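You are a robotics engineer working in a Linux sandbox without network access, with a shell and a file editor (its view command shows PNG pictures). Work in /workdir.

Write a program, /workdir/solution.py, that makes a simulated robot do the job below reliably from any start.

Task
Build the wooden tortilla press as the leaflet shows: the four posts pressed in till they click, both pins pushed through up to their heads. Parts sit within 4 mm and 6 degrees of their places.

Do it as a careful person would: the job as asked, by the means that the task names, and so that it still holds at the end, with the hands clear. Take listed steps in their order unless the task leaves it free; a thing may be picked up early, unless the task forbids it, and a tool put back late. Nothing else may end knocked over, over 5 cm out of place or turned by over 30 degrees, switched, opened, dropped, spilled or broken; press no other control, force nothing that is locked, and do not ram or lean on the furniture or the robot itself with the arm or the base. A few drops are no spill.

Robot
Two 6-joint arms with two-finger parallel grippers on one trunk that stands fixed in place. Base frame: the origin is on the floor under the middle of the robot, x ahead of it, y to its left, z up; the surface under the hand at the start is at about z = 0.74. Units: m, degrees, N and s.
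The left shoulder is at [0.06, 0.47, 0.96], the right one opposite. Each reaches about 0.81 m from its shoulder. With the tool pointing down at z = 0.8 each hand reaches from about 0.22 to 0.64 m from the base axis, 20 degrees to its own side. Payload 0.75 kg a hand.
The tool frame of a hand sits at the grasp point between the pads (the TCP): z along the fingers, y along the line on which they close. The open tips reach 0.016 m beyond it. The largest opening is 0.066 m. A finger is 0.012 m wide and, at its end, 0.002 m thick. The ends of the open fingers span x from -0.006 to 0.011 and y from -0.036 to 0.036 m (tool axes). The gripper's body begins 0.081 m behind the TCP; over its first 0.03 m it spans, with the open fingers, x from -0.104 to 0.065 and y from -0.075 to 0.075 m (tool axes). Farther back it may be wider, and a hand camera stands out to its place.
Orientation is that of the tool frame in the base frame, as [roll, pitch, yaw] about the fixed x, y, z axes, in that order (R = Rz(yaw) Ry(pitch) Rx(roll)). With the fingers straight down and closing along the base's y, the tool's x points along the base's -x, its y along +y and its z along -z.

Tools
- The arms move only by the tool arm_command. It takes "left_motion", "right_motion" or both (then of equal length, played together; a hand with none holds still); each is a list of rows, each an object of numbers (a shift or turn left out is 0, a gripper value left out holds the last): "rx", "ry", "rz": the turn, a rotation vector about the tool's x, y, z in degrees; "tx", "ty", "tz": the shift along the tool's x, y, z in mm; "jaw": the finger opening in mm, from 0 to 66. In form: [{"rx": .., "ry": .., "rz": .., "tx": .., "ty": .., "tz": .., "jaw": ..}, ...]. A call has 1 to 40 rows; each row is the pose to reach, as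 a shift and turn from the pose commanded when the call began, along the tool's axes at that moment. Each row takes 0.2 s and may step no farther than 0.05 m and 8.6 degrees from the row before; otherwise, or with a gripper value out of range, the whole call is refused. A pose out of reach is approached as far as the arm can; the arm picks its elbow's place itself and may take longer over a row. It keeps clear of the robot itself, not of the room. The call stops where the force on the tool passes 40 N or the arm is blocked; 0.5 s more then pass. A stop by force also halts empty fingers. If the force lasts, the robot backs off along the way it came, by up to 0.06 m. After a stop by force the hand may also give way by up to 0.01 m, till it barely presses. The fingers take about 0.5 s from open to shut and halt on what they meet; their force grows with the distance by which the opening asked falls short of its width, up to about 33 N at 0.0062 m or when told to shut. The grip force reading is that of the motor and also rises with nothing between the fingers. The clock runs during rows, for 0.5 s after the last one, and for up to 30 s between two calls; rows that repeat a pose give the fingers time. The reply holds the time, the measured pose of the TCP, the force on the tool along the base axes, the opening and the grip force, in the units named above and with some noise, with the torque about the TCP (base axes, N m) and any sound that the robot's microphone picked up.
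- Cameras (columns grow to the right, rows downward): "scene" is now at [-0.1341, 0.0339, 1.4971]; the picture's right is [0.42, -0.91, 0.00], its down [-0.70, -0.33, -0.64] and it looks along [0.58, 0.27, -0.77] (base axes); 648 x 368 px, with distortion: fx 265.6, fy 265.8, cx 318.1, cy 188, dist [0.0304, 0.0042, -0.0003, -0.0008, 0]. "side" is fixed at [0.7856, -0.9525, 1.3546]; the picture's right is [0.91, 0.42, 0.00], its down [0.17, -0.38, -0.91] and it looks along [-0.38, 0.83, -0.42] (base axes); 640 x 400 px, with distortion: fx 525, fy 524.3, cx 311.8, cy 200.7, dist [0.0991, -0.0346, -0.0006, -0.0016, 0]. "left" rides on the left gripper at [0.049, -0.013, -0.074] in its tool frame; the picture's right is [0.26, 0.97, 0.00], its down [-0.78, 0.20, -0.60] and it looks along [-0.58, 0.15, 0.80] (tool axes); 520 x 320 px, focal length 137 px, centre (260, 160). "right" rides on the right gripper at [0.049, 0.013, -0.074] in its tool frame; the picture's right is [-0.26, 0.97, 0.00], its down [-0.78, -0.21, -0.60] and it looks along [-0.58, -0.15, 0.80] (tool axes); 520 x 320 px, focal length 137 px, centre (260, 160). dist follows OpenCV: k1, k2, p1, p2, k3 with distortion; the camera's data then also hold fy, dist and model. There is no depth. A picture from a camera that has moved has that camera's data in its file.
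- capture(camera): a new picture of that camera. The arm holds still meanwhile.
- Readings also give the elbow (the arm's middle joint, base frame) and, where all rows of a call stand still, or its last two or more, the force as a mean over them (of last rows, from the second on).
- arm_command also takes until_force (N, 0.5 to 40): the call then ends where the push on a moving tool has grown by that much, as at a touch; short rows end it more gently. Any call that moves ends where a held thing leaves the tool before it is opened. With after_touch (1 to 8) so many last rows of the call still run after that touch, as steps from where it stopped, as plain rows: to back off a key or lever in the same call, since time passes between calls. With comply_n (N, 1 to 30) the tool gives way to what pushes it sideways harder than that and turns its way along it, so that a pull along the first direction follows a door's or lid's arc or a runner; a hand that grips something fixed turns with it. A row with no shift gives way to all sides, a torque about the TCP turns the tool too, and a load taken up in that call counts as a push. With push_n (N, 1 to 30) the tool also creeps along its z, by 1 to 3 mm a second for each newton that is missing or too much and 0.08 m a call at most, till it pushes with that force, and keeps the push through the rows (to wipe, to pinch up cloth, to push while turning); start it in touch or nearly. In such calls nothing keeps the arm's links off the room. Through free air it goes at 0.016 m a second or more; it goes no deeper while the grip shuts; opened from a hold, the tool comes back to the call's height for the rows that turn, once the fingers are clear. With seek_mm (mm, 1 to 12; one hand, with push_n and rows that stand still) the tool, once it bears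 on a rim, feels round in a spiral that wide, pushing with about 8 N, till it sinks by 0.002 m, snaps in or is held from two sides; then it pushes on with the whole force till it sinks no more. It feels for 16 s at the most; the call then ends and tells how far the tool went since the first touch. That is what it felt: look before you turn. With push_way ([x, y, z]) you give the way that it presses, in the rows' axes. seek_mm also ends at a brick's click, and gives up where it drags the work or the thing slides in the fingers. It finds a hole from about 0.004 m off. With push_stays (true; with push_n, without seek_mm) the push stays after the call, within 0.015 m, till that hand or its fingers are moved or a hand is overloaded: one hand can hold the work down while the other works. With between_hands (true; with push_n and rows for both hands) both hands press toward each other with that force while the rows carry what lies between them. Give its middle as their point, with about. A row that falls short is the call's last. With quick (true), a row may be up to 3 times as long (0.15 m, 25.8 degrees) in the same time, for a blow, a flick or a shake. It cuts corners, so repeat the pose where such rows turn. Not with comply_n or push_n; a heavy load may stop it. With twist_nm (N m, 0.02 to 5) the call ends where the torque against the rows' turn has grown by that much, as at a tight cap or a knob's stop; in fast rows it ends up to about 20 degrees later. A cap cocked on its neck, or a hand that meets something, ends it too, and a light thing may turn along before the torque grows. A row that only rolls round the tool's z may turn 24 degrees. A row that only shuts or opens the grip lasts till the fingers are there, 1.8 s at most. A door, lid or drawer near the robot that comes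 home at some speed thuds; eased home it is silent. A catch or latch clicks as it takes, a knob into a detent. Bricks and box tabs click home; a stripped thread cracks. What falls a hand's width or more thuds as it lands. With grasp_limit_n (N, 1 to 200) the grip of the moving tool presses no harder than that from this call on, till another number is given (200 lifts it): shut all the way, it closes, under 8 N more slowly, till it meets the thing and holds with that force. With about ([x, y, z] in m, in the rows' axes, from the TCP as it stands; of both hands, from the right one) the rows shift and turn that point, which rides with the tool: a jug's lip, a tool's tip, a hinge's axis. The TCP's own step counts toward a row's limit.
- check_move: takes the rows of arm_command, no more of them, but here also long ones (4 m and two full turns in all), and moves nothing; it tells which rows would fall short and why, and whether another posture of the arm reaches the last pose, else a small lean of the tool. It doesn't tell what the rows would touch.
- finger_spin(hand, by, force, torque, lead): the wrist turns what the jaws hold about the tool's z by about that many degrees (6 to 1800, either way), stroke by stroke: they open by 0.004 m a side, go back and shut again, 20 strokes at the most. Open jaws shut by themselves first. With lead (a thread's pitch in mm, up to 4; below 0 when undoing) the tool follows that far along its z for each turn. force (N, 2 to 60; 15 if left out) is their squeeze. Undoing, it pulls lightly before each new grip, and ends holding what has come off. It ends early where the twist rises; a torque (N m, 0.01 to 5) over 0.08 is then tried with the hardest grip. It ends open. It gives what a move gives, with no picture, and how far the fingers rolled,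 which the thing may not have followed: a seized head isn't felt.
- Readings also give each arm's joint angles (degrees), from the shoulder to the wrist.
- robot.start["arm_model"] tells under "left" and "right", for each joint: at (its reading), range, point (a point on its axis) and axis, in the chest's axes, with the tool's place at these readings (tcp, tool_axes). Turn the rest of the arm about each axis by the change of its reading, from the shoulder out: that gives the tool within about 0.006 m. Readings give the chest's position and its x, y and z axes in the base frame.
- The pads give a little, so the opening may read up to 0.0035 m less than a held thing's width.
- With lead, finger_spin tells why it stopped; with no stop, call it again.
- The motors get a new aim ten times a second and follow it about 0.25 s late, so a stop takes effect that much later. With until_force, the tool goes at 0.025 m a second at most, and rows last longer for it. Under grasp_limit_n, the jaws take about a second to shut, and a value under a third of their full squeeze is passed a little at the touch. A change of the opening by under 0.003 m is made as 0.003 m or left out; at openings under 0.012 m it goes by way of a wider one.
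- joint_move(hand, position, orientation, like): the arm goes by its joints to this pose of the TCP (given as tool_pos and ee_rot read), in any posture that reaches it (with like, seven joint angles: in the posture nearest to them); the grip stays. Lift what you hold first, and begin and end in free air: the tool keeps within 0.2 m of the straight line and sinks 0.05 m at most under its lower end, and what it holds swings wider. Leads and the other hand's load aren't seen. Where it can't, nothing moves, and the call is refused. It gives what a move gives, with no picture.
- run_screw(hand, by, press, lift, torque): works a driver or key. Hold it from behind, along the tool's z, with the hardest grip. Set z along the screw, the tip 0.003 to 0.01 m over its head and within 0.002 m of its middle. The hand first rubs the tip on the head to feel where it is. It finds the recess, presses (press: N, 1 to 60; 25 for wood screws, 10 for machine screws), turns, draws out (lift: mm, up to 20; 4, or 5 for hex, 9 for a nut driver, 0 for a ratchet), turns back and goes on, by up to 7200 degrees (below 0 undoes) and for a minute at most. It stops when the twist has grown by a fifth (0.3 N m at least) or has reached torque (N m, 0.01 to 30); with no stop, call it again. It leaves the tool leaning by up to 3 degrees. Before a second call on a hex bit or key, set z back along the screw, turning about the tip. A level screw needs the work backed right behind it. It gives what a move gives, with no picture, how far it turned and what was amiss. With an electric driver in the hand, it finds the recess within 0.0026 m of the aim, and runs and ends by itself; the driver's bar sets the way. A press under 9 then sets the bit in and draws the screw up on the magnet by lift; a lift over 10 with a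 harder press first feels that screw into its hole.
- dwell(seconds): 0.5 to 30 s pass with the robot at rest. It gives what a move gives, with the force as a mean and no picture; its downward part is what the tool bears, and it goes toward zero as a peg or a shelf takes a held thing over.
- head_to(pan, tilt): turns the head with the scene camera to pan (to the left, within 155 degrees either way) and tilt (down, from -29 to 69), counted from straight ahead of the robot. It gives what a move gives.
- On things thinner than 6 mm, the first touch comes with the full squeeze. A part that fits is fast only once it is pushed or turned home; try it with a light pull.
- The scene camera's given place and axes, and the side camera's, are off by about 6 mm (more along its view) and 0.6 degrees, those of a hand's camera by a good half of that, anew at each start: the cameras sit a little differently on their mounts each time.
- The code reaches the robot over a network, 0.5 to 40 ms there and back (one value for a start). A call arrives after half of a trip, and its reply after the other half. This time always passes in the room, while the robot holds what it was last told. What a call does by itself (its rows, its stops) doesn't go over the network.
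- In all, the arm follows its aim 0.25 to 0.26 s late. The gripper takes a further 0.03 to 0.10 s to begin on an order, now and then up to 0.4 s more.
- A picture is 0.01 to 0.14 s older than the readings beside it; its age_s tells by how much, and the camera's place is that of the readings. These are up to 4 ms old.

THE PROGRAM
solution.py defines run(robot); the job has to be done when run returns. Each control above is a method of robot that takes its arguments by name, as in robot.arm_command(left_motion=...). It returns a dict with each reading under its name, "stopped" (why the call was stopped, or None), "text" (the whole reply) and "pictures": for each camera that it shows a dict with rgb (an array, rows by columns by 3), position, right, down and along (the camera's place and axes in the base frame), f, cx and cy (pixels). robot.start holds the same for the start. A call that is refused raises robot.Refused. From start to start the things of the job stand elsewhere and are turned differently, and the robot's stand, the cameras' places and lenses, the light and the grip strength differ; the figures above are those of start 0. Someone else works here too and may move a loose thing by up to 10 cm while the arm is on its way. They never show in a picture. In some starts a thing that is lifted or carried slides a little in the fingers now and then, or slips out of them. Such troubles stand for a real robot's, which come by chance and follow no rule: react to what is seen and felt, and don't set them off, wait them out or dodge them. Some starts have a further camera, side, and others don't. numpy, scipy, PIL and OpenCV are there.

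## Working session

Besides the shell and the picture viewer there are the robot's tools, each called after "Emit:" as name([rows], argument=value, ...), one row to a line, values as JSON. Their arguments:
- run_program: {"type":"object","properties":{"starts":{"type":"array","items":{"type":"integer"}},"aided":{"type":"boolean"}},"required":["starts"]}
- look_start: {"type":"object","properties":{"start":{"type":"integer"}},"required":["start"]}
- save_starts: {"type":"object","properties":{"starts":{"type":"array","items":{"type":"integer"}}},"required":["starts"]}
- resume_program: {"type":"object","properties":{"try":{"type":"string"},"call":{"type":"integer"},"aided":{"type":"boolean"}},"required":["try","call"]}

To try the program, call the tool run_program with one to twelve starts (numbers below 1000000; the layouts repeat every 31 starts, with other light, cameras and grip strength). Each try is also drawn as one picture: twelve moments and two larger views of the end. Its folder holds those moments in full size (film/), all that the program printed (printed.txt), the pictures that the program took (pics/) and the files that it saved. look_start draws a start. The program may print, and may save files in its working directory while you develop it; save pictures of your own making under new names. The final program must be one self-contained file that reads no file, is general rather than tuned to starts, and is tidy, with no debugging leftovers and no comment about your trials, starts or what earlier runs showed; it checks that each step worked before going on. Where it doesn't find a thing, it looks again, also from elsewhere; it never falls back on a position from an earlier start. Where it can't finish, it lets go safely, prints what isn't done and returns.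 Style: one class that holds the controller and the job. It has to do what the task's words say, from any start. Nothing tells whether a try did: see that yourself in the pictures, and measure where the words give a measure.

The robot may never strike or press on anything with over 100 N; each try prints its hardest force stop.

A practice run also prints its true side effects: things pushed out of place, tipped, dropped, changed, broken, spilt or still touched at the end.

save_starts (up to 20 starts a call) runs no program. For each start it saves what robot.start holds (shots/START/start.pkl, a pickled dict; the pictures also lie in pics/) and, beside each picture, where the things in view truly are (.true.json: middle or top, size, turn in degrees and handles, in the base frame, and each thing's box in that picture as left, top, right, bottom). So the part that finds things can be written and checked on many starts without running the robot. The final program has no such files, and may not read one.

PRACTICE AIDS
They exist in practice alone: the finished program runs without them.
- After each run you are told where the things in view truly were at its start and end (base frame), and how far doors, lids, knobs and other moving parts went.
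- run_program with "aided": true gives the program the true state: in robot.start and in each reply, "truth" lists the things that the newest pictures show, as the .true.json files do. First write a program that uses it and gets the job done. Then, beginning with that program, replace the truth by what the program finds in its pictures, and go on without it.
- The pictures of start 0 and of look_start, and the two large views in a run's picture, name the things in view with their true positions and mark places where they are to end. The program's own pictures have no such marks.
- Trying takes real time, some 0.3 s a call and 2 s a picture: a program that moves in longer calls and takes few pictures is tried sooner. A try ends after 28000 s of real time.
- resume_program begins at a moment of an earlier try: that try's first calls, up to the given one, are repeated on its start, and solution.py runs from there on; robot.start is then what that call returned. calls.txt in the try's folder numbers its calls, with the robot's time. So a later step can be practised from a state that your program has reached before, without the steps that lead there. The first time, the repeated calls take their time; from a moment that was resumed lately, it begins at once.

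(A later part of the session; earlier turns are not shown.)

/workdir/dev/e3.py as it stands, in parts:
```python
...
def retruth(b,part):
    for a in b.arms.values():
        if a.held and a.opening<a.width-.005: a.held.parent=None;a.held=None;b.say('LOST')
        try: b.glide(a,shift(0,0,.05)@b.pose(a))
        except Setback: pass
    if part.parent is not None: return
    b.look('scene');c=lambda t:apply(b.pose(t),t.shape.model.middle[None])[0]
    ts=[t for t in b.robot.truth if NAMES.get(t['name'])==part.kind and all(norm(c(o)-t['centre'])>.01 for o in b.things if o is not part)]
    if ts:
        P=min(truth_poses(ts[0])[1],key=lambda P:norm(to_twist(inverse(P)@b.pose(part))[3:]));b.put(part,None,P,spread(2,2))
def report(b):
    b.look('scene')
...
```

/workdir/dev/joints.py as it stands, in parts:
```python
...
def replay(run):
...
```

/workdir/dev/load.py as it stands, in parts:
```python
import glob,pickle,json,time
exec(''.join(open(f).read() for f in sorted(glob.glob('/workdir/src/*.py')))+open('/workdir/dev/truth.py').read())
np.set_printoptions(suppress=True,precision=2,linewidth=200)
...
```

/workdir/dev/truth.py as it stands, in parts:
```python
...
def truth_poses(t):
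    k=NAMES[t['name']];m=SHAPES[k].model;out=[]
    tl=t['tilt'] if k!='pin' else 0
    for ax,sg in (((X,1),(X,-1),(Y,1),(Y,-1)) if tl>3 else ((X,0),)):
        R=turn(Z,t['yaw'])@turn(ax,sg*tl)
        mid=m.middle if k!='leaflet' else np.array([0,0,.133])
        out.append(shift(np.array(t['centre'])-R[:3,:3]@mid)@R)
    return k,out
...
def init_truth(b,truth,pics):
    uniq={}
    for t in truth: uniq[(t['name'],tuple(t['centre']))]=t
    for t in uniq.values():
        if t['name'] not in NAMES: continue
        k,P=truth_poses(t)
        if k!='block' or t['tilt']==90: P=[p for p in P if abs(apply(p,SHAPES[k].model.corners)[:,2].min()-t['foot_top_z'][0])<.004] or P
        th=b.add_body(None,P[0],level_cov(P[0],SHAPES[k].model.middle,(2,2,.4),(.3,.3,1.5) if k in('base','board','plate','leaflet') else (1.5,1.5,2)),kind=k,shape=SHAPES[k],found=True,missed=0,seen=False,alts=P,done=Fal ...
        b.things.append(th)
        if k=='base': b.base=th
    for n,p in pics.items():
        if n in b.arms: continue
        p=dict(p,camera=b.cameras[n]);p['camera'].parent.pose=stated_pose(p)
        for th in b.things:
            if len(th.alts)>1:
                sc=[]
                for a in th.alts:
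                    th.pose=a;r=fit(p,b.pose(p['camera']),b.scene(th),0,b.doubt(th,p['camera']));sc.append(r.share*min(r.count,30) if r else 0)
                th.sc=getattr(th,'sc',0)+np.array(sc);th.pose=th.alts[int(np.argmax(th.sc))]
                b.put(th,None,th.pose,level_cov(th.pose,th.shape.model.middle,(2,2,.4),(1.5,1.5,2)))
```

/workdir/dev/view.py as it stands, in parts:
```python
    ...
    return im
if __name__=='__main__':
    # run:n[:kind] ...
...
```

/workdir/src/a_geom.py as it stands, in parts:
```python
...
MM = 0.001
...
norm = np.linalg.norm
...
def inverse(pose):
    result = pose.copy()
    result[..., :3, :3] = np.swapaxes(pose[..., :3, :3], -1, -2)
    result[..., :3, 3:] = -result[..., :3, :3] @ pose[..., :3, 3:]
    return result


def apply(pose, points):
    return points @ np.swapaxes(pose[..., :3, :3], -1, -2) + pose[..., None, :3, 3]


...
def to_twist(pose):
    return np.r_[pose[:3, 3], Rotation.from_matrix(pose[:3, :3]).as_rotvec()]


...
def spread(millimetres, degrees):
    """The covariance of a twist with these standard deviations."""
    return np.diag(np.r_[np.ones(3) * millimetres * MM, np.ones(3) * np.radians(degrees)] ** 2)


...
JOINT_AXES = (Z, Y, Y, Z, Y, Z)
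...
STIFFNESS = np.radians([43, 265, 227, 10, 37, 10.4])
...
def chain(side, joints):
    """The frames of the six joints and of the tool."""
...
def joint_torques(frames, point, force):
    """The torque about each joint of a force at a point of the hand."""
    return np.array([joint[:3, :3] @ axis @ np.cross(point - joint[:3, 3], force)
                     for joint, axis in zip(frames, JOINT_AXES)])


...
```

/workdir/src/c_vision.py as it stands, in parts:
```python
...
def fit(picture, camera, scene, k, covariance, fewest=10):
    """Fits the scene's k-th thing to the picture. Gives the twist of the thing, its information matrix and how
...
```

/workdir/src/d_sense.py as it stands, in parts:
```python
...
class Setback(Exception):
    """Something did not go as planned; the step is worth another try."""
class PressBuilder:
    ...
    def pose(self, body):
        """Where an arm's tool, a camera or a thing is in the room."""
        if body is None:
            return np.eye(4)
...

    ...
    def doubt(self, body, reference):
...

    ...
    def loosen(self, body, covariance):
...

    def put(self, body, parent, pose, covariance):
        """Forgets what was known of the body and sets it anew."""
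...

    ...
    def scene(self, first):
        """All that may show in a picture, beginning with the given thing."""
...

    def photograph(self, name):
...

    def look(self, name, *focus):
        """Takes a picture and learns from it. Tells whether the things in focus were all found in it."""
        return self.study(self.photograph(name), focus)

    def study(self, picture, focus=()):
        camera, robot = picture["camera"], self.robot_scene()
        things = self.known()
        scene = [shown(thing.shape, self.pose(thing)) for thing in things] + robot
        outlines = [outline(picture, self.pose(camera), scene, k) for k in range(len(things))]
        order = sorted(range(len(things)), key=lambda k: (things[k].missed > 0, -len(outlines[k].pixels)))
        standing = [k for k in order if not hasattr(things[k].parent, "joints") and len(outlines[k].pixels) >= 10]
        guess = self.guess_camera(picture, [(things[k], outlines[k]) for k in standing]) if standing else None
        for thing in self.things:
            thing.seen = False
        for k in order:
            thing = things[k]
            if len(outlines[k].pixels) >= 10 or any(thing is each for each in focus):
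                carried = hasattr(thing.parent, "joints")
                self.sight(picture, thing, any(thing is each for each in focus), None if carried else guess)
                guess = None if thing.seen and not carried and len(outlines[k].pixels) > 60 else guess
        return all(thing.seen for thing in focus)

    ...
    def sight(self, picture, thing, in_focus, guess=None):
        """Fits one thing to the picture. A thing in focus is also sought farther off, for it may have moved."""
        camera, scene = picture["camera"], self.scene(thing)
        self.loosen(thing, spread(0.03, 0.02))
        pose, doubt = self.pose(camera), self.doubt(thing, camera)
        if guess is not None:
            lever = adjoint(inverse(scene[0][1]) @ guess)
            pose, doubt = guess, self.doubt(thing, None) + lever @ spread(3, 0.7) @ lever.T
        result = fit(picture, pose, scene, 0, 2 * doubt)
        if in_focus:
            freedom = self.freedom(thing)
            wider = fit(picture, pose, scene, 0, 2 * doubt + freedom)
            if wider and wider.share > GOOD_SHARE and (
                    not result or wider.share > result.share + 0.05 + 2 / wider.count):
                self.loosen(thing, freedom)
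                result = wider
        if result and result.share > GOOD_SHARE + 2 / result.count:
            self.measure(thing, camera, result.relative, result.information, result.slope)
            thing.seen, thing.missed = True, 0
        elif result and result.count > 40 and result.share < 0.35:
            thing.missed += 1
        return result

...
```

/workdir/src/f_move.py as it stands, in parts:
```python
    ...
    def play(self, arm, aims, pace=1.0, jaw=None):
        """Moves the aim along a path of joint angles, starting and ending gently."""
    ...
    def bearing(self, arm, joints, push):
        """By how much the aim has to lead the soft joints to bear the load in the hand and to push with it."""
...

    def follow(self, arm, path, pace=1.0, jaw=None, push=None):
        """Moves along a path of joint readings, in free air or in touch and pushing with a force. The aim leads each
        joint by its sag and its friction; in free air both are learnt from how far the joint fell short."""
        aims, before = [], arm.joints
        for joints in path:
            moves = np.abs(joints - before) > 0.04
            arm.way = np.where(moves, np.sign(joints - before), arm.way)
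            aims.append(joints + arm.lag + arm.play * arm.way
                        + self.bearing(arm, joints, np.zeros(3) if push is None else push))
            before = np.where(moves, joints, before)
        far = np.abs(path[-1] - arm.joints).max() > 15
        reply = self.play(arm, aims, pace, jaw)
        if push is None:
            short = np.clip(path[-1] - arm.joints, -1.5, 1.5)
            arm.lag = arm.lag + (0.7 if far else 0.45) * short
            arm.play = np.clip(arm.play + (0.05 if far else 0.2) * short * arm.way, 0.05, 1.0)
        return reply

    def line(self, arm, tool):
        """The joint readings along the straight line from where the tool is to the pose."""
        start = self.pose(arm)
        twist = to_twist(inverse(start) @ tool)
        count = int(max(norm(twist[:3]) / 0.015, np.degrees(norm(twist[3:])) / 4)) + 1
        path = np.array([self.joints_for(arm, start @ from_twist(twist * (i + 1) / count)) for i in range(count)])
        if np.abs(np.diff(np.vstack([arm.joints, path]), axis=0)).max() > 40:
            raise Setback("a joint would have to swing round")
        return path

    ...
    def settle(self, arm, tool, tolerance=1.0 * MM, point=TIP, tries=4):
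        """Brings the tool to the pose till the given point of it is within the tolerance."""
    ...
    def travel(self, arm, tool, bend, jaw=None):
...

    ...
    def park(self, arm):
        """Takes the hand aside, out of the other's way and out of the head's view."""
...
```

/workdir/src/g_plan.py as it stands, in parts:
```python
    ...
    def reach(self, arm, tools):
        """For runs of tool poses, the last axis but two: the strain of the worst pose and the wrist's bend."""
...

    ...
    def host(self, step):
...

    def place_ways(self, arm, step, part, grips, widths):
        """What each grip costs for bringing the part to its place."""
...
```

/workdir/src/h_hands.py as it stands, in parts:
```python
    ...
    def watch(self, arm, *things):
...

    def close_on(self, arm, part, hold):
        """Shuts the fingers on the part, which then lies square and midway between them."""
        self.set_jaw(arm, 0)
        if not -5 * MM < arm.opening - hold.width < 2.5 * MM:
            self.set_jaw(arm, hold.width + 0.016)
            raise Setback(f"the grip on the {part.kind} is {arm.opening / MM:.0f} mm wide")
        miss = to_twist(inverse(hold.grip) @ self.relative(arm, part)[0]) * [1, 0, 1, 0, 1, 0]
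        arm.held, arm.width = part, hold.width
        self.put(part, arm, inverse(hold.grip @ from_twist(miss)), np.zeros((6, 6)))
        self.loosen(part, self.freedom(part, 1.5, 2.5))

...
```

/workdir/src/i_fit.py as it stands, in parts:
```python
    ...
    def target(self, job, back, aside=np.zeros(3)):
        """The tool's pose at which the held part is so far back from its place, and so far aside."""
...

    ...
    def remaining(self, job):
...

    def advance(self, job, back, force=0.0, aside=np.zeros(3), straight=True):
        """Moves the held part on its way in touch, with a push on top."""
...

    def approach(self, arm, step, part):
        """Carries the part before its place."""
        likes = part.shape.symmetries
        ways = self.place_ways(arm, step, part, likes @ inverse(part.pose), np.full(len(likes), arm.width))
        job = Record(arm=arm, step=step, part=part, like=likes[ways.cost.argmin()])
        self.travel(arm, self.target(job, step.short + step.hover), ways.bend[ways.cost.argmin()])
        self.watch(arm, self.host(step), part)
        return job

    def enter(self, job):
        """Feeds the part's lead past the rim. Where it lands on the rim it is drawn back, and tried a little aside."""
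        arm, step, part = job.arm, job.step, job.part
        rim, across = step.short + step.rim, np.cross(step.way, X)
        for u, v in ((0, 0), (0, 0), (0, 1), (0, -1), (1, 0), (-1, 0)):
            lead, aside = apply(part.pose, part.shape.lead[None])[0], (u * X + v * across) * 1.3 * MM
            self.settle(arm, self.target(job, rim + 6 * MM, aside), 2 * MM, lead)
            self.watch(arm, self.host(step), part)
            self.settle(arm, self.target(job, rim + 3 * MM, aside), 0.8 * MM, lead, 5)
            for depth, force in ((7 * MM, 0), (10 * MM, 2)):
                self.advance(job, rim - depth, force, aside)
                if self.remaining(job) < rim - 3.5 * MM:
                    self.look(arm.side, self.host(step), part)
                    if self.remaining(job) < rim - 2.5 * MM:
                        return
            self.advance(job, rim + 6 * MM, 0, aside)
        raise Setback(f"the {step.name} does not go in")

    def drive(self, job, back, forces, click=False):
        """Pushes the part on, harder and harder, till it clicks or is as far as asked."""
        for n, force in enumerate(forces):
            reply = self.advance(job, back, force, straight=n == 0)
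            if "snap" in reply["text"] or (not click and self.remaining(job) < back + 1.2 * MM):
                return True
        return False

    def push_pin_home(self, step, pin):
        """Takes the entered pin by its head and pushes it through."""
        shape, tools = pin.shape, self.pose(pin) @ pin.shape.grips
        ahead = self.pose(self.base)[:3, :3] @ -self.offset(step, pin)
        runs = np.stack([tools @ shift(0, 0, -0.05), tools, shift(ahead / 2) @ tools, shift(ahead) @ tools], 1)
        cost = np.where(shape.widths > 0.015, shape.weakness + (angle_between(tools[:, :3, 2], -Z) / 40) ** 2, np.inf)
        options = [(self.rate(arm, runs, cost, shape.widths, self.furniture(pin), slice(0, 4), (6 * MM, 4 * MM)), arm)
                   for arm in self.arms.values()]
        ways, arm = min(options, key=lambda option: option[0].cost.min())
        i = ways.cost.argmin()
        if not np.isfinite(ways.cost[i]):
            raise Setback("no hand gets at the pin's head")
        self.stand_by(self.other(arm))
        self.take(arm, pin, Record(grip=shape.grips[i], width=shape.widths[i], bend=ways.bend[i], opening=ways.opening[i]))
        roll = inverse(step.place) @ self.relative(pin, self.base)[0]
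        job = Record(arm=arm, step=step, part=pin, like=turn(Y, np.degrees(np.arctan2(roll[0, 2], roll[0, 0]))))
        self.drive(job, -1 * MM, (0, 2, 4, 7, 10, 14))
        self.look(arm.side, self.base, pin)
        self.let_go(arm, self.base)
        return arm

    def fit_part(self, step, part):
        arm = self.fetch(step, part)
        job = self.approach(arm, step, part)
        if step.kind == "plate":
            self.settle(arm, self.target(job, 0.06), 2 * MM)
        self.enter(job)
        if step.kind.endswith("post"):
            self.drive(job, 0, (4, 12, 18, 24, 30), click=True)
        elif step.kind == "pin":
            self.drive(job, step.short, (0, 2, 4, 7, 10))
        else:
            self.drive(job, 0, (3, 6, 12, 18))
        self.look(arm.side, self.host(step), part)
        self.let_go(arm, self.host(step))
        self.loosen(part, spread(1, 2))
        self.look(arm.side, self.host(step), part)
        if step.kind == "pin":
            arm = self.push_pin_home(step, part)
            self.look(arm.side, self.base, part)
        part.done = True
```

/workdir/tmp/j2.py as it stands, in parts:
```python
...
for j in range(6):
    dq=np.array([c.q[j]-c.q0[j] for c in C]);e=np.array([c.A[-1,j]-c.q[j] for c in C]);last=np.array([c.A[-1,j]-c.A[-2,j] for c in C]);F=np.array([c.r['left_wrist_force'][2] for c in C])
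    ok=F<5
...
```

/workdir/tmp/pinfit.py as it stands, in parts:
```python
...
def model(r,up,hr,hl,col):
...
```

```bash
cd /workdir && cat > tmp/j3.py <<'E'
from dev.joints import *
np.set_printoptions(suppress=True,precision=2,linewidth=220)
def tau(c):
    fr=chain(c.side,c.q);F=np.array(c.r[c.side+'_wrist_force']);M=np.array(c.r[c.side+'_ft_torque'])
    return -(joint_torques(fr,fr[-1][:3,3],F)+np.array([f[:3,:3]@a@M for f,a in zip(fr,JOINT_AXES)]))
if __name__=='__main__':
  for c in replay('013_start29'):
    if c.side=='left' and c.A is not None:
        e=tau(c)/STIFFNESS;true=c.q+e;d=to_twist(inverse(chain('left',c.A[-1])[-1])@chain('left',true)[-1])
        print(c.n,'e',c.A[-1]-c.q,'eF',e,'ik',true-c.A[-1],d[:3]*1e3,np.degrees(d[3:]))
E
./py tmp/j3.py | cut -c1-200
```

```text
2 e [ 0.38 -0.18 -1.24 -0.06  0.21  0.36] eF [ 0.38 -0.14 -0.41  0.82 -1.49  0.06] ik [-0.    0.04  0.83  0.88 -1.7  -0.31] [-4.23  2.97  4.43] [-0.85 -0.84 -0.52]
3 e [ 0.38 -0.21 -1.18 -0.06  0.18  0.36] eF [-0.1  -0.08 -0.38 -0.18 -1.61  0.22] ik [-0.48  0.13  0.8  -0.12 -1.79 -0.14] [-4.81 -3.72  4.97] [ 0.2  -0.86  0.36]
4 e [ 0.38 -0.22 -1.14 -0.06  0.16  0.36] eF [ 0.49 -0.08 -0.31  1.24 -1.3   0.19] ik [ 0.11  0.14  0.83  1.3  -1.46 -0.17] [-3.62  5.17  5.21] [-1.28 -0.49 -0.59]
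5 e [ 0.36 -0.24 -1.09 -0.06  0.13  0.34] eF [-0.13 -0.18 -0.42 -0.09 -1.4   0.35] ik [-0.48  0.06  0.67 -0.03 -1.53  0.01] [-4.   -3.45  3.83] [ 0.12 -0.79  0.49]
6 e [ 0.36 -0.26 -1.06 -0.07  0.12  0.44] eF [ 0.06 -0.05 -0.28  0.2  -1.24  0.39] ik [-0.3   0.21  0.78  0.27 -1.36 -0.05] [-3.61 -1.18  5.53] [-0.21 -0.37  0.18]
9 e [ 0.32 -0.25 -1.02 -0.07  0.17  0.39] eF [ 0.41  0.04 -0.24  1.1  -1.45  0.14] ik [ 0.1   0.3   0.78  1.17 -1.62 -0.25] [-4.72  4.65  6.12] [-1.15 -0.55 -0.62]
10 e [ 0.31 -0.29 -0.96 -0.07  0.14  0.39] eF [ 0.14 -0.02 -0.2   0.25 -0.97  0.1 ] ik [-0.17  0.27  0.76  0.32 -1.11 -0.29] [-2.91 -0.11  5.84] [-0.28 -0.08 -0.19]
11 e [ 0.29 -0.29 -0.93 -0.06  0.12  0.37] eF [ 0.24  0.06 -0.13  0.7  -0.91  0.24] ik [-0.05  0.35  0.81  0.76 -1.03 -0.13] [-2.74  2.24  6.68] [-0.73  0.12 -0.26]
12 e [ 0.28 -0.23 -0.61 -0.06 -0.16  0.36] eF [ 0.36 -0.   -0.15  0.91 -0.84  0.35] ik [ 0.08  0.23  0.46  0.97 -0.68 -0.01] [-1.91  3.85  4.01] [-0.96  0.01 -0.32]
14 e [ 0.32 -0.04 -0.62 -0.07 -0.04  0.4 ] eF [-0.31  0.08 -0.05 -0.47 -0.69  0.24] ik [-0.63  0.12  0.57 -0.4  -0.65 -0.16] [-1.22 -5.78  3.8 ] [0.5  0.05 0.55]
16 e [ 0.28 -0.06 -0.62 -0.06  0.19  0.36] eF [-0.25  0.13  0.15 -0.43  0.2   0.28] ik [-0.53  0.2   0.78 -0.36  0.01 -0.08] [ 1.43 -4.97  5.44] [0.44 0.99 0.52]
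18 e [ 0.31 -0.35 -0.47 -0.07 -0.09  0.39] eF [-0.1   0.04 -0.1  -0.04 -0.72  0.24] ik [-0.41  0.38  0.37  0.02 -0.64 -0.15] [-2.2  -2.89  4.85] [0.05 0.12 0.25]
20 e [ 0.25 -0.22 -0.33 -0.06 -0.04  0.33] eF [ 0.31  0.11  0.1   0.9   0.02 -0.01] ik [ 0.06  0.34  0.43  0.96  0.07 -0.34] [0.55 3.68 4.75] [-0.95  0.83 -0.59]
22 e [ 0.27 -0.24 -0.62 -0.06  0.3   0.35] eF [0.66 0.13 0.16 1.42 0.28 0.17] ik [ 0.39  0.36  0.78  1.48 -0.02 -0.18] [1.1  7.85 6.67] [-1.52  1.12 -0.85]
23 e [ 0.27 -0.22 -0.84 -0.06  0.57  0.35] eF [-0.13  0.17  0.19 -0.16  0.26  0.23] ik [-0.4   0.4   1.04 -0.1  -0.31 -0.12] [ 0.6  -3.22  8.34] [0.16 1.13 0.3 ]
24 e [ 0.26 -0.18 -0.95 -0.06  0.77  0.34] eF [-0.12  0.08  0.07 -0.34  0.03  0.15] ik [-0.38  0.26  1.01 -0.28 -0.75 -0.2 ] [-0.7  -3.71  7.18] [0.34 0.53 0.24]
25 e [ 0.21 -0.76 -0.39 -0.04 -0.45  0.3 ] eF [-0.4  -0.08 -0.23 -0.83 -0.96  0.27] ik [-0.61  0.68  0.16 -0.79 -0.52 -0.03] [-2.94 -7.1   6.01] [0.87 0.33 0.73]
26 e [ 0.2  -0.73 -0.42 -0.04 -0.19  0.29] eF [ 0.14  0.01 -0.08  0.43 -0.53  0.18] ik [-0.06  0.74  0.34  0.48 -0.33 -0.11] [-2.04  1.19  7.42] [-0.46  0.75 -0.14]
27 e [ 0.2  -0.73 -0.42 -0.04 -0.04  0.29] eF [-0.16 -0.05 -0.15 -0.44 -0.71  0.2 ] ik [-0.36  0.69  0.27 -0.4  -0.67 -0.09] [-3.25 -3.97  6.61] [0.45 0.29 0.35]
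28 e [ 0.19 -0.75 -0.39 -0.04  0.1   0.28] eF [ 0.45  0.06  0.01  1.03 -0.25  0.12] ik [ 0.26  0.82  0.41  1.07 -0.34 -0.16] [-2.1   5.48  8.24] [-1.08  0.88 -0.64]
29 e [ 0.24 -0.77 -0.18 -0.05 -0.45  0.33] eF [-0.09 -0.11 -0.43 -0.26 -1.82 -0.01] ik [-0.34  0.66 -0.25 -0.22 -1.37 -0.34] [-6.93 -3.17  3.75] [ 0.27 -0.96  0.04]
30 e [ 0.22 -1.35 -0.21 -0.04 -0.44  0.31] eF [ 0.07 -0.14 -0.21  0.   -0.46  0.2 ] ik [-0.15  1.21 -0.    0.04 -0.02 -0.11] [-2.99 -0.91  9.11] [-0.02  1.19  0.02]
31 e [ 0.22 -1.81 -0.39 -0.04 -0.3   0.31] eF [ 0.25 -0.18 -0.07  0.63  0.43  0.23] ik [ 0.03  1.63  0.32  0.67  0.73 -0.08] [-0.74  2.47 13.7 ] [-0.66  2.68 -0.26]
32 e [ 0.18 -1.6  -0.45 -0.03 -0.26  0.27] eF [ 0.23 -0.1   0.1   0.33  0.97  0.14] ik [ 0.06  1.5   0.54  0.36  1.23 -0.12] [ 1.68  1.6  13.65] [-0.36  3.27 -0.27]
33 e [ 0.18 -1.49 -0.64 -0.03 -0.07  0.27] eF [-0.18 -0.08  0.   -0.38  0.44  0.05] ik [-0.36  1.41  0.64 -0.35  0.51 -0.22] [-0.49 -3.67 13.51] [0.38 2.56 0.23]
34 e [ 0.18 -1.6  -0.66 -0.03 -0.14  0.27] eF [ 0.28 -0.14 -0.04  0.48  0.47  0.04] ik [ 0.1   1.45  0.62  0.52  0.62 -0.22] [-0.44  2.42 13.61] [-0.52  2.69 -0.46]
35 e [ 0.16 -1.78 -0.35 -0.03 -0.37  0.25] eF [ 0.1  -0.15 -0.13  0.24  0.09  0.06] ik [-0.06  1.63  0.22  0.27  0.46 -0.2 ] [-2.47  0.47 12.87] [-0.25  2.3  -0.21]
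36 e [ 0.32 -1.72 -0.38 -0.03 -0.41  0.26] eF [ 0.06 -0.23 -0.14  0.13  0.28  0.27] ik [-0.26  1.49  0.24  0.16  0.69  0.01] [-1.26 -1.21 11.88] [-0.12  2.41  0.22]
37 e [ 0.46 -1.73 -0.32 -0.03 -0.45  0.25] eF [ 0.24 -0.12 -0.02  0.5   0.47  0.32] ik [-0.22  1.6   0.3   0.53  0.92  0.08] [-0.62  0.32 13.  ] [-0.48  2.83  0.14]
38 e [ 0.41 -1.47 -0.34 -0.11 -0.18  0.03] eF [ 0.02 -0.11  0.15  0.13  1.24  0.17] ik [-0.39  1.37  0.5   0.24  1.42  0.14] [ 2.17 -1.85 12.17] [-0.18  3.28  0.46]
39 e [ 0.41 -1.49 -0.26 -0.12 -0.25  0.08] eF [ 0.33 -0.06  0.13  0.67  0.97  0.11] ik [-0.08  1.43  0.39  0.79  1.23  0.03] [ 1.1   2.05 12.1 ] [-0.75  3.04 -0.11]
40 e [ 0.42 -1.52 -0.24 -0.13 -0.24  0.13] eF [ 0.29 -0.13  0.1   0.46  1.05  0.2 ] ik [-0.13  1.39  0.34  0.59  1.29  0.07] [ 1.32  1.06 11.58] [-0.54  3.02  0.03]
41 e [ 0.39 -1.53 -0.16 -0.12 -0.31  0.06] eF [ 0.53 -0.09  0.14  0.96  1.15  0.31] ik [0.13 1.44 0.3  1.07 1.46 0.25] [ 1.71  4.43 11.71] [-1.04  3.2  -0.19]
42 e [ 0.4  -1.32 -0.27 -0.12 -0.01  0.12] eF [ 0.51  0.05  0.32  1.02  1.44 -0.01] ik [ 0.1   1.37  0.59  1.14  1.45 -0.12] [ 2.5   4.45 12.59] [-1.11  3.41 -0.55]
43 e [ 0.35 -1.3  -0.28 -0.02 -0.02  0.15] eF [ 0.57 -0.01  0.18  1.07  0.97  0.04] ik [ 0.22  1.28  0.46  1.09  0.99 -0.11] [ 0.85  5.08 11.41] [-1.08  2.73 -0.64]
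```

```bash
cd /workdir
python3 - <<'E'
p='src/f_move.py';s=open(p).read()
i=s.index('    def follow(');j=s.index('    def line(')
s=s[:i]+'''    def follow(self, arm, path, pace=1.0, jaw=None, push=None):
        """Moves along a path of joint readings, in free air or in touch and pushing with a force. The aim leads each
        joint by its sag and its friction; in free air both are learnt from how far the joint fell short."""
        aims, before, force = [], arm.joints, np.zeros(3) if push is None else push
        for joints in path:
            moves = np.abs(joints - before) > 0.04
            way = np.where(moves, np.sign(joints - before), arm.way)
            if np.abs(joints - before).max() < 8 and (way != arm.way).any() and not force.any():
                aims.append(before + arm.lag + arm.play * way + self.bearing(arm, before, force))
            pushing = self.bearing(arm, joints, force) - self.bearing(arm, joints, 0 * force)
            arm.way = np.where(np.abs(pushing) > 0.4 * arm.play, np.sign(pushing), way)
            aims.append(joints + arm.lag + arm.play * arm.way + self.bearing(arm, joints, force))
            before = np.where(moves, joints, before)
        far = np.abs(path[-1] - arm.joints).max() > 15
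        reply = self.play(arm, aims, pace, jaw)
        if push is None:
            short = np.clip(path[-1] - arm.joints, -1.5, 1.5)
            arm.lag = arm.lag + (0.6 if far else 0.35) * short
            arm.play = np.clip(arm.play + (0.04 if far else 0.12) * short * arm.way, 0.05, 1.0)
        return reply

'''+s[j:]
open(p,'w').write(s)

p='src/d_sense.py';s=open(p).read()
s=s.replace('''        """Takes a picture and learns from it. Tells whether the things in focus were all found in it."""''','''        """Takes a picture and learns from it. Tells whether the things in focus were all seen in it."""''')
s=s.replace('''            thing.seen = False
''','''            thing.seen = thing.absent = False
''')
s=s.replace('''        elif result and result.count > 40 and result.share < 0.35:
            thing.missed += 1
''','''        elif result and result.count > 40 and result.share < 0.35:
            thing.absent, thing.missed = True, thing.missed + 1
''')
open(p,'w').write(s)

p='src/h_hands.py';s=open(p).read()
s=s.replace('''    def close_on(''','''    def check(self, arm, *things):
        """Like watch, for things that may be hidden."""
        self.look(arm.side, *things)
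        if any(thing.absent for thing in things):
            raise Setback(" and ".join(thing.kind for thing in things if thing.absent) + " not where expected")

    def close_on(''')
open(p,'w').write(s)

p='src/i_fit.py';s=open(p).read()
i=s.index('    def approach(');j=s.index('    def push_pin_home(')
s=s[:i]+'''    def approach(self, arm, step, part):
        """Carries the part before its place. The plate hides the base, so it first stops beside it."""
        likes = part.shape.symmetries
        ways = self.place_ways(arm, step, part, likes @ inverse(part.pose), np.full(len(likes), arm.width))
        job, bend = Record(arm=arm, step=step, part=part, like=likes[ways.cost.argmin()]), ways.bend[ways.cost.argmin()]
        if step.kind == "plate":
            stops = np.array([self.target(job, step.hover, Y * side) for side in (-0.1, 0.1)])
            self.travel(arm, min(stops, key=lambda stop: self.reach(arm, stop[None, None])[0][0]), bend)
            self.watch(arm, self.base, part)
        self.travel(arm, self.target(job, step.short + step.hover), bend)
        self.check(arm, self.host(step), part)
        return job

    def enter(self, job):
        """Feeds the part's lead past the rim. Where it lands on the rim it is drawn back, and tried a little aside."""
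        arm, step, part = job.arm, job.step, job.part
        rim, across = step.short + step.rim, np.cross(step.way, X)
        for u, v in ((0, 0), (0, 0), (0, 0), (0, 1), (0, -1), (1, 0), (-1, 0)):
            lead, aside = apply(part.pose, part.shape.lead[None])[0], (u * X + v * across) * 1.3 * MM
            self.settle(arm, self.target(job, rim + 8 * MM, aside), 2.5 * MM, lead)
            self.check(arm, self.host(step), part)
            self.settle(arm, self.target(job, rim + 4 * MM, aside), 1.1 * MM, lead)
            self.advance(job, rim - 6 * MM, 0, aside)
            if rim - 4 * MM < self.remaining(job) < rim - 1 * MM or step.kind == "pin":
                self.advance(job, rim - 9 * MM, 2, aside)
            if self.remaining(job) < rim - 3.5 * MM:
                self.look(arm.side, self.host(step), part)
                if self.remaining(job) < rim - 3 * MM:
                    return
            self.advance(job, rim + 8 * MM, 0, aside)
        raise Setback(f"the {step.name} does not go in")

    def drive(self, job, back, forces, click=False):
        """Pushes the part on, harder and harder, till it clicks or is as far as asked."""
        for n, force in enumerate(forces):
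            reply = self.advance(job, back, force, straight=n == 0)
            if "snap" in reply["text"] or (not click and self.remaining(job) < back + 1.2 * MM):
                return True
        return False

'''+s[j:]
s=s.replace('''            self.drive(job, 0, (4, 12, 18, 24, 30), click=True)
''','''            clicked = self.drive(job, 0, (3, 9, 14, 19, 24, 29), click=True)
''')
s=s.replace('''        self.loosen(part, spread(1, 2))
''','''        self.loosen(part, spread(1, 2))
        if step.kind.endswith("post") and clicked:
            self.put(part, self.base, step.place, spread(0.2, 0.2))
''')
open(p,'w').write(s)

p='dev/truth.py';s=open(p).read()
s=s.replace("seen=False,","seen=False,absent=False,")
open(p,'w').write(s)
p='dev/e3.py';s=open(p).read()
s=s.replace('''    b.look('scene');c=lambda''','''    for a in b.arms.values():
        if not a.held: b.park(a)
    pic=b.photograph('scene');b.study(pic);c=lambda''')
s=s.replace('''        P=min(truth_poses(ts[0])[1],key=lambda P:norm(to_twist(inverse(P)@b.pose(part))[3:]));b.put(part,None,P,spread(2,2))
''','''        def sc(P):
            b.put(part,None,P,spread(2,2));r=fit(pic,b.pose(pic['camera']),b.scene(part),0,b.doubt(part,pic['camera']),4);return r.share*min(r.count,30) if r else 0
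        Ps=truth_poses(ts[0])[1];Ps=[p for p in Ps if abs(apply(p,part.shape.model.corners)[:,2].min()-ts[0]['foot_top_z'][0])<.004] or Ps
        part.flip=getattr(part,'flip',-1)+1
        b.put(part,None,sorted(Ps,key=lambda P:-sc(P))[part.flip%len(Ps)],spread(2,2))
''')
open(p,'w').write(s)
E
./mk dev/truth.py dev/log.py dev/e3.py && python3 -c "import solution"
```

```text
(no output)
```

Emit:
run_program(starts=[7,8,28,29,1,14], aided=true)

```text
start 7: the program ran to its end; ended at 331 s after 261 calls; force stops 0; side effects: woodpress pin0 is still touched; picture: runs/014_start7/film.png
truly, at the start (base frame, m): press base middle [0.402, 0.11, 0.751], turned -8.0 degrees; top plate middle [0.337, 0.412, 0.763], turned 110.0 degrees; pressure block middle [0.541, -0.058, 0.757], turned -175.0 degrees; press lever middle [0.625, 0.383, 0.752], turned -55.0 degrees; steel pin middle [0.286, -0.046, 0.764], turned -89.0 degrees; steel pin middle [0.288, -0.118, 0.764], turned -89.0 degrees; short post middle [0.378, -0.215, 0.747], turned 172.0 degrees; short post middle [0.309, -0.25, 0.747], turned 74.0 degrees; tall post middle [0.557, -0.199, 0.747], turned 10.0 degrees; tall post middle [0.542, -0.341, 0.747], turned 105.0 degrees; pin rest middle [0.292, -0.082, 0.752], turned -89.0 degrees; slotted board middle [0.47, -0.19, 0.75], turned -90.0 degrees; leaflet middle [0.702, 0.042, 0.873], turned -90.0 degrees
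truly, at the end (base frame, m): press base middle [0.402, 0.11, 0.751], turned -8.0 degrees; top plate middle [0.387, 0.112, 0.785], turned -8.0 degrees; pressure block middle [0.541, -0.058, 0.757], turned -175.0 degrees; press lever middle [0.625, 0.383, 0.752], turned -55.0 degrees; steel pin middle [0.289, 0.028, 0.845], turned -8.0 degrees; steel pin middle [0.287, -0.116, 0.764], turned -89.0 degrees; short post middle [0.304, 0.147, 0.777], turned 172.0 degrees; short post middle [0.298, 0.1, 0.777], turned 172.0 degrees; tall post middle [0.505, 0.119, 0.802], turned 172.0 degrees; tall post middle [0.499, 0.073, 0.802], turned 172.0 degrees; pin rest middle [0.292, -0.08, 0.752], turned -89.0 degrees; slotted board middle [0.47, -0.19, 0.75], turned -90.0 degrees; leaflet middle [0.702, 0.042, 0.873], turned -90.0 degrees

start 8: the program ran to its end; ended at 391 s after 295 calls; force stops 0; side effects: none; picture: runs/014_start8/film.png
truly, at the start (base frame, m): press base middle [0.364, 0.187, 0.751], turned -109.0 degrees; top plate middle [0.311, 0.512, 0.763], turned -94.0 degrees; pressure block middle [0.388, -0.159, 0.757], turned -84.0 degrees; press lever middle [0.595, 0.476, 0.752], turned 139.0 degrees; steel pin middle [0.299, -0.026, 0.764], turned -119.0 degrees; steel pin middle [0.264, -0.088, 0.764], turned -119.0 degrees; short post middle [0.325, -0.248, 0.747], turned -143.0 degrees; short post middle [0.537, 0.104, 0.747], turned -179.0 degrees; tall post middle [0.555, 0.265, 0.747], turned 127.0 degrees; tall post middle [0.611, -0.111, 0.747], turned 94.0 degrees; pin rest middle [0.286, -0.06, 0.752], turned -119.0 degrees; slotted board middle [0.485, -0.123, 0.75], turned -97.0 degrees; leaflet middle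 [0.739, 0.145, 0.873], turned -84.0 degrees
truly, at the end (base frame, m): press base middle [0.378, 0.18, 0.751], turned -116.0 degrees; top plate middle [0.384, 0.195, 0.785], turned -116.0 degrees; pressure block middle [0.388, -0.159, 0.757], turned -84.0 degrees; press lever middle [0.595, 0.476, 0.752], turned 139.0 degrees; steel pin middle [0.346, 0.31, 0.766], turned -119.0 degrees; steel pin middle [0.264, -0.088, 0.764], turned -119.0 degrees; short post middle [0.401, 0.282, 0.777], turned 64.0 degrees; short post middle [0.444, 0.261, 0.777], turned -117.0 degrees; tall post middle [0.355, 0.079, 0.802], turned 64.0 degrees; tall post middle [0.313, 0.099, 0.802], turned -116.0 degrees; leaflet middle [0.739, 0.145, 0.873], turned -84.0 degrees; pin rest middle [0.286, -0.059, 0.752], turned -119.0 degrees

start 28: the program ran to its end; ended at 474 s after 372 calls; force stops 0; side effects: woodpress plate is still touched; woodpress pin1 is still touched; picture: runs/014_start28/film.png
truly, at the start (base frame, m): press base middle [0.319, 0.07, 0.751], turned 89.0 degrees; top plate middle [0.354, 0.367, 0.763], turned 180.0 degrees; pressure block middle [0.567, -0.166, 0.757], turned -71.0 degrees; press lever middle [0.518, 0.253, 0.752], turned -78.0 degrees; steel pin middle [0.336, -0.137, 0.764], turned -103.0 degrees; steel pin middle [0.319, -0.206, 0.764], turned -103.0 degrees; short post middle [0.367, -0.336, 0.747], turned 81.0 degrees; short post middle [0.5, 0.04, 0.747], turned 137.0 degrees; tall post middle [0.592, -0.297, 0.747], turned 29.0 degrees; tall post middle [0.549, -0.037, 0.747], turned 118.0 degrees; slotted board middle [0.47, -0.19, 0.75], turned -90.0 degrees; pin rest middle [0.332, -0.173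, 0.752], turned -103.0 degrees
truly, at the end (base frame, m): press base middle [0.279, 0.077, 0.751], turned 72.0 degrees; top plate middle [0.276, 0.063, 0.785], turned 72.0 degrees; pressure block middle [0.567, -0.166, 0.757], turned -71.0 degrees; press lever middle [0.518, 0.253, 0.752], turned -78.0 degrees; steel pin middle [0.335, -0.137, 0.764], turned -103.0 degrees; steel pin middle [0.324, -0.043, 0.824], turned 70.0 degrees; short post middle [0.27, -0.027, 0.777], turned -108.0 degrees; short post middle [0.225, -0.012, 0.777], turned 72.0 degrees; tall post middle [0.333, 0.166, 0.802], turned -108.0 degrees; tall post middle [0.289, 0.181, 0.802], turned 73.0 degrees; pin rest middle [0.332, -0.173, 0.752], turned -103.0 degrees; slotted board middle [0.47, -0.19, 0.75], turned -90.0 degrees; leaflet middle [0.712, 0.003, 0.873], turned -90.0 degrees

start 29: the program ran to its end; ended at 415 s after 307 calls; force stops 0; side effects: none; picture: runs/014_start29/film.png
truly, at the start (base frame, m): press base middle [0.448, 0.246, 0.751], turned -91.0 degrees; top plate middle [0.422, 0.597, 0.763], turned -101.0 degrees; pressure block middle [0.586, 0.21, 0.757], turned -38.0 degrees; press lever middle [0.374, 0.428, 0.752], turned 173.0 degrees; steel pin middle [0.357, 0.017, 0.764], turned -82.0 degrees; steel pin middle [0.368, -0.054, 0.764], turned -81.0 degrees; short post middle [0.296, 0.142, 0.747], turned 173.0 degrees; short post middle [0.516, -0.207, 0.747], turned 44.0 degrees; tall post middle [0.582, 0.322, 0.747], turned 175.0 degrees; tall post middle [0.362, -0.215, 0.747], turned 65.0 degrees; pin rest middle [0.367, -0.018, 0.752], turned -82.0 degrees; slotted board middle [0.52, -0.04, 0.75], turned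 -90.0 degrees
truly, at the end (base frame, m): press base middle [0.464, 0.245, 0.751], turned -97.0 degrees; top plate middle [0.465, 0.259, 0.785], turned -98.0 degrees; pressure block middle [0.586, 0.21, 0.757], turned -38.0 degrees; press lever middle [0.374, 0.428, 0.752], turned 173.0 degrees; steel pin middle [0.391, 0.36, 0.765], turned -104.0 degrees; steel pin middle [0.367, -0.053, 0.764], turned -82.0 degrees; short post middle [0.501, 0.342, 0.777], turned -98.0 degrees; short post middle [0.454, 0.348, 0.777], turned -98.0 degrees; tall post middle [0.474, 0.141, 0.802], turned -97.0 degrees; tall post middle [0.427, 0.147, 0.802], turned 83.0 degrees; leaflet middle [0.756, 0.335, 0.873], turned -91.0 degrees; pin rest middle [0.367, -0.017, 0.752], turned -82.0 degrees; slotted board middle [0.52, -0.04, 0.75], turned -90.0 degrees

start 1: the program ran to its end; ended at 407 s after 321 calls; force stops 0; side effects: none; picture: runs/014_start1/film.png
truly, at the start (base frame, m): press base middle [0.5, 0.086, 0.751], turned -96.0 degrees; top plate middle [0.364, 0.383, 0.763], turned -78.0 degrees; pressure block middle [0.621, -0.255, 0.757], turned 95.0 degrees; press lever middle [0.612, 0.391, 0.752], turned 92.0 degrees; steel pin middle [0.362, -0.132, 0.764], turned -88.0 degrees; steel pin middle [0.364, -0.203, 0.764], turned -88.0 degrees; short post middle [0.312, -0.296, 0.747], turned -105.0 degrees; short post middle [0.314, 0.153, 0.747], turned -91.0 degrees; tall post middle [0.407, -0.339, 0.747], turned -29.0 degrees; tall post middle [0.609, -0.363, 0.747], turned -90.0 degrees; pin rest middle [0.368, -0.167, 0.752], turned -88.0 degrees; slotted board middle [0.52, -0.19, 0.75], turned -90.0 degrees
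truly, at the end (base frame, m): press base middle [0.541, 0.075, 0.751], turned -115.0 degrees; top plate middle [0.548, 0.089, 0.785], turned -115.0 degrees; pressure block middle [0.621, -0.255, 0.757], turned 95.0 degrees; press lever middle [0.612, 0.391, 0.752], turned 92.0 degrees; steel pin middle [0.505, 0.196, 0.766], turned -105.0 degrees; steel pin middle [0.364, -0.204, 0.764], turned -88.0 degrees; short post middle [0.563, 0.177, 0.777], turned -115.0 degrees; short post middle [0.606, 0.157, 0.777], turned 66.0 degrees; tall post middle [0.477, -0.007, 0.802], turned -114.0 degrees; tall post middle [0.519, -0.027, 0.802], turned -114.0 degrees; leaflet middle [0.763, 0.054, 0.873], turned -94.0 degrees; pin rest middle [0.368, -0.168, 0.752], turned -88.0 degrees; slotted board middle [0.52, -0.19, 0.75], turned -90.0 degrees

start 14: the program ran to its end; ended at 335 s after 264 calls; force stops 0; side effects: woodpress plate is still touched; picture: runs/014_start14/film.png
truly, at the start (base frame, m): press base middle [0.359, 0.101, 0.751], turned -90.0 degrees; top plate middle [0.331, 0.391, 0.763], turned -76.0 degrees; pressure block middle [0.385, -0.128, 0.757], turned 91.0 degrees; press lever middle [0.592, 0.404, 0.752], turned -154.0 degrees; steel pin middle [0.298, -0.091, 0.764], turned -102.0 degrees; steel pin middle [0.283, -0.161, 0.764], turned -102.0 degrees; short post middle [0.562, 0.158, 0.747], turned -176.0 degrees; short post middle [0.58, -0.226, 0.747], turned -136.0 degrees; tall post middle [0.509, 0.029, 0.747], turned -146.0 degrees; tall post middle [0.316, -0.275, 0.747], turned 78.0 degrees; pin rest middle [0.295, -0.127, 0.752], turned -102.0 degrees; slotted board middle [0.495, -0.238,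 0.75], turned -82.0 degrees
truly, at the end (base frame, m): press base middle [0.358, 0.101, 0.751], turned -90.0 degrees; top plate middle [0.458, 0.117, 0.937], turned -90.0 degrees; pressure block middle [0.385, -0.128, 0.757], turned 91.0 degrees; press lever middle [0.592, 0.404, 0.752], turned -154.0 degrees; steel pin middle [0.298, -0.091, 0.764], turned -102.0 degrees; steel pin middle [0.283, -0.161, 0.764], turned -102.0 degrees; short post middle [0.382, 0.202, 0.777], turned -91.0 degrees; short post middle [0.335, 0.202, 0.777], turned -90.0 degrees; tall post middle [0.381, -0.001, 0.802], turned -90.0 degrees; tall post middle [0.334, -0.001, 0.802], turned 90.0 degrees; leaflet middle [0.727, 0.068, 0.873], turned -90.0 degrees; pin rest middle [0.295, -0.127, 0.752], turned -102.0 degrees; slotted board middle [0.494, -0.238, 0.75], turned -81.0 degrees
```

```bash
cd /workdir; for s in 7 8 28 29 1 14; do echo "== $s"; grep -E "[0-9] SETBACK|DONE|Error|!!" runs/014_start$s/log.txt | grep -v snap| cut -c1-150 | uniq -f2; done
```

```text
== 7
 65    87 DONE green post 1 [-0.1 -0.1 -0.1]
109   138 DONE green post 2 [-0.  -0.1 -0.1]
149   188 DONE red post 1 [ 0. -0. -0.]
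203   254 DONE red post 2 [-0.1  0.8 -0.1]
239   295 DONE top plate [ 0.3 -0.1  0.1]
251   311 SETBACK pin not where expected
== 8
 58    76 DONE green post 1 [ 0.  0. -0.]
127   161 DONE green post 2 [-0. -0. -0.]
174   227 DONE red post 1 [-0.  0.  0.]
225   288 DONE red post 2 [-0.  -0.  -0.1]
253   322 DONE top plate [ 0.4 -0.3  0.2]
284   367 SETBACK pin not where expected
== 28
 63    85 DONE green post 1 [ 0.  -0.  -0.1]
113   147 DONE green post 2 [-0.  -0.  -0.1]
158   204 DONE red post 1 [ 0. -0. -0.]
201   268 DONE red post 2 [ 0.  0. -0.]
215   286 SETBACK base not where expected
237   309 DONE top plate [ 1.6  1.2 -0.1]
307   392 SETBACK the pin of the plate does not go in
370   470    !! arm_command stopped in row 3 (right hand): the arm was blocked; the commanded pose is now the measured one []
370   470 SETBACK stopped in row 3 (right hand): the arm was blocked; the commanded pose is now the measured one
== 29
 66    90 DONE green post 1 [-0. -0. -0.]
115   147 DONE green post 2 [-0.  -0.1 -0. ]
158   204 DONE red post 1 [ 0.  -0.  -0.1]
230   306 DONE red post 2 [-0. -0.  0.]
259   342 DONE top plate [ 0.8 -1.5  0. ]
294   391 SETBACK pin not where expected
== 1
 62    79 DONE green post 1 [-0.   0.  -0.1]
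 91   110 DONE green post 2 [ 0.8  0.2 -0.1]
139   177 DONE red post 1 [-0.1  0.1 -0.1]
188   244 DONE red post 2 [ 0.  -0.1 -0.1]
246   307 DONE top plate [-0.3 -0.1  0.2]
258   330 SETBACK pin not where expected
319   403 SETBACK no room to grip the pin
== 14
 67    81 DONE green post 1 [-0.  -0.1 -0. ]
 75    92 SETBACK short post not where expected
140   185 DONE green post 2 [ 0.1 -0.  -0. ]
194   252 DONE red post 1 [ 0.  -0.  -0.1]
238   302 DONE red post 2 [ 0.  -0.1  0. ]
254   323 SETBACK base not where expected
```

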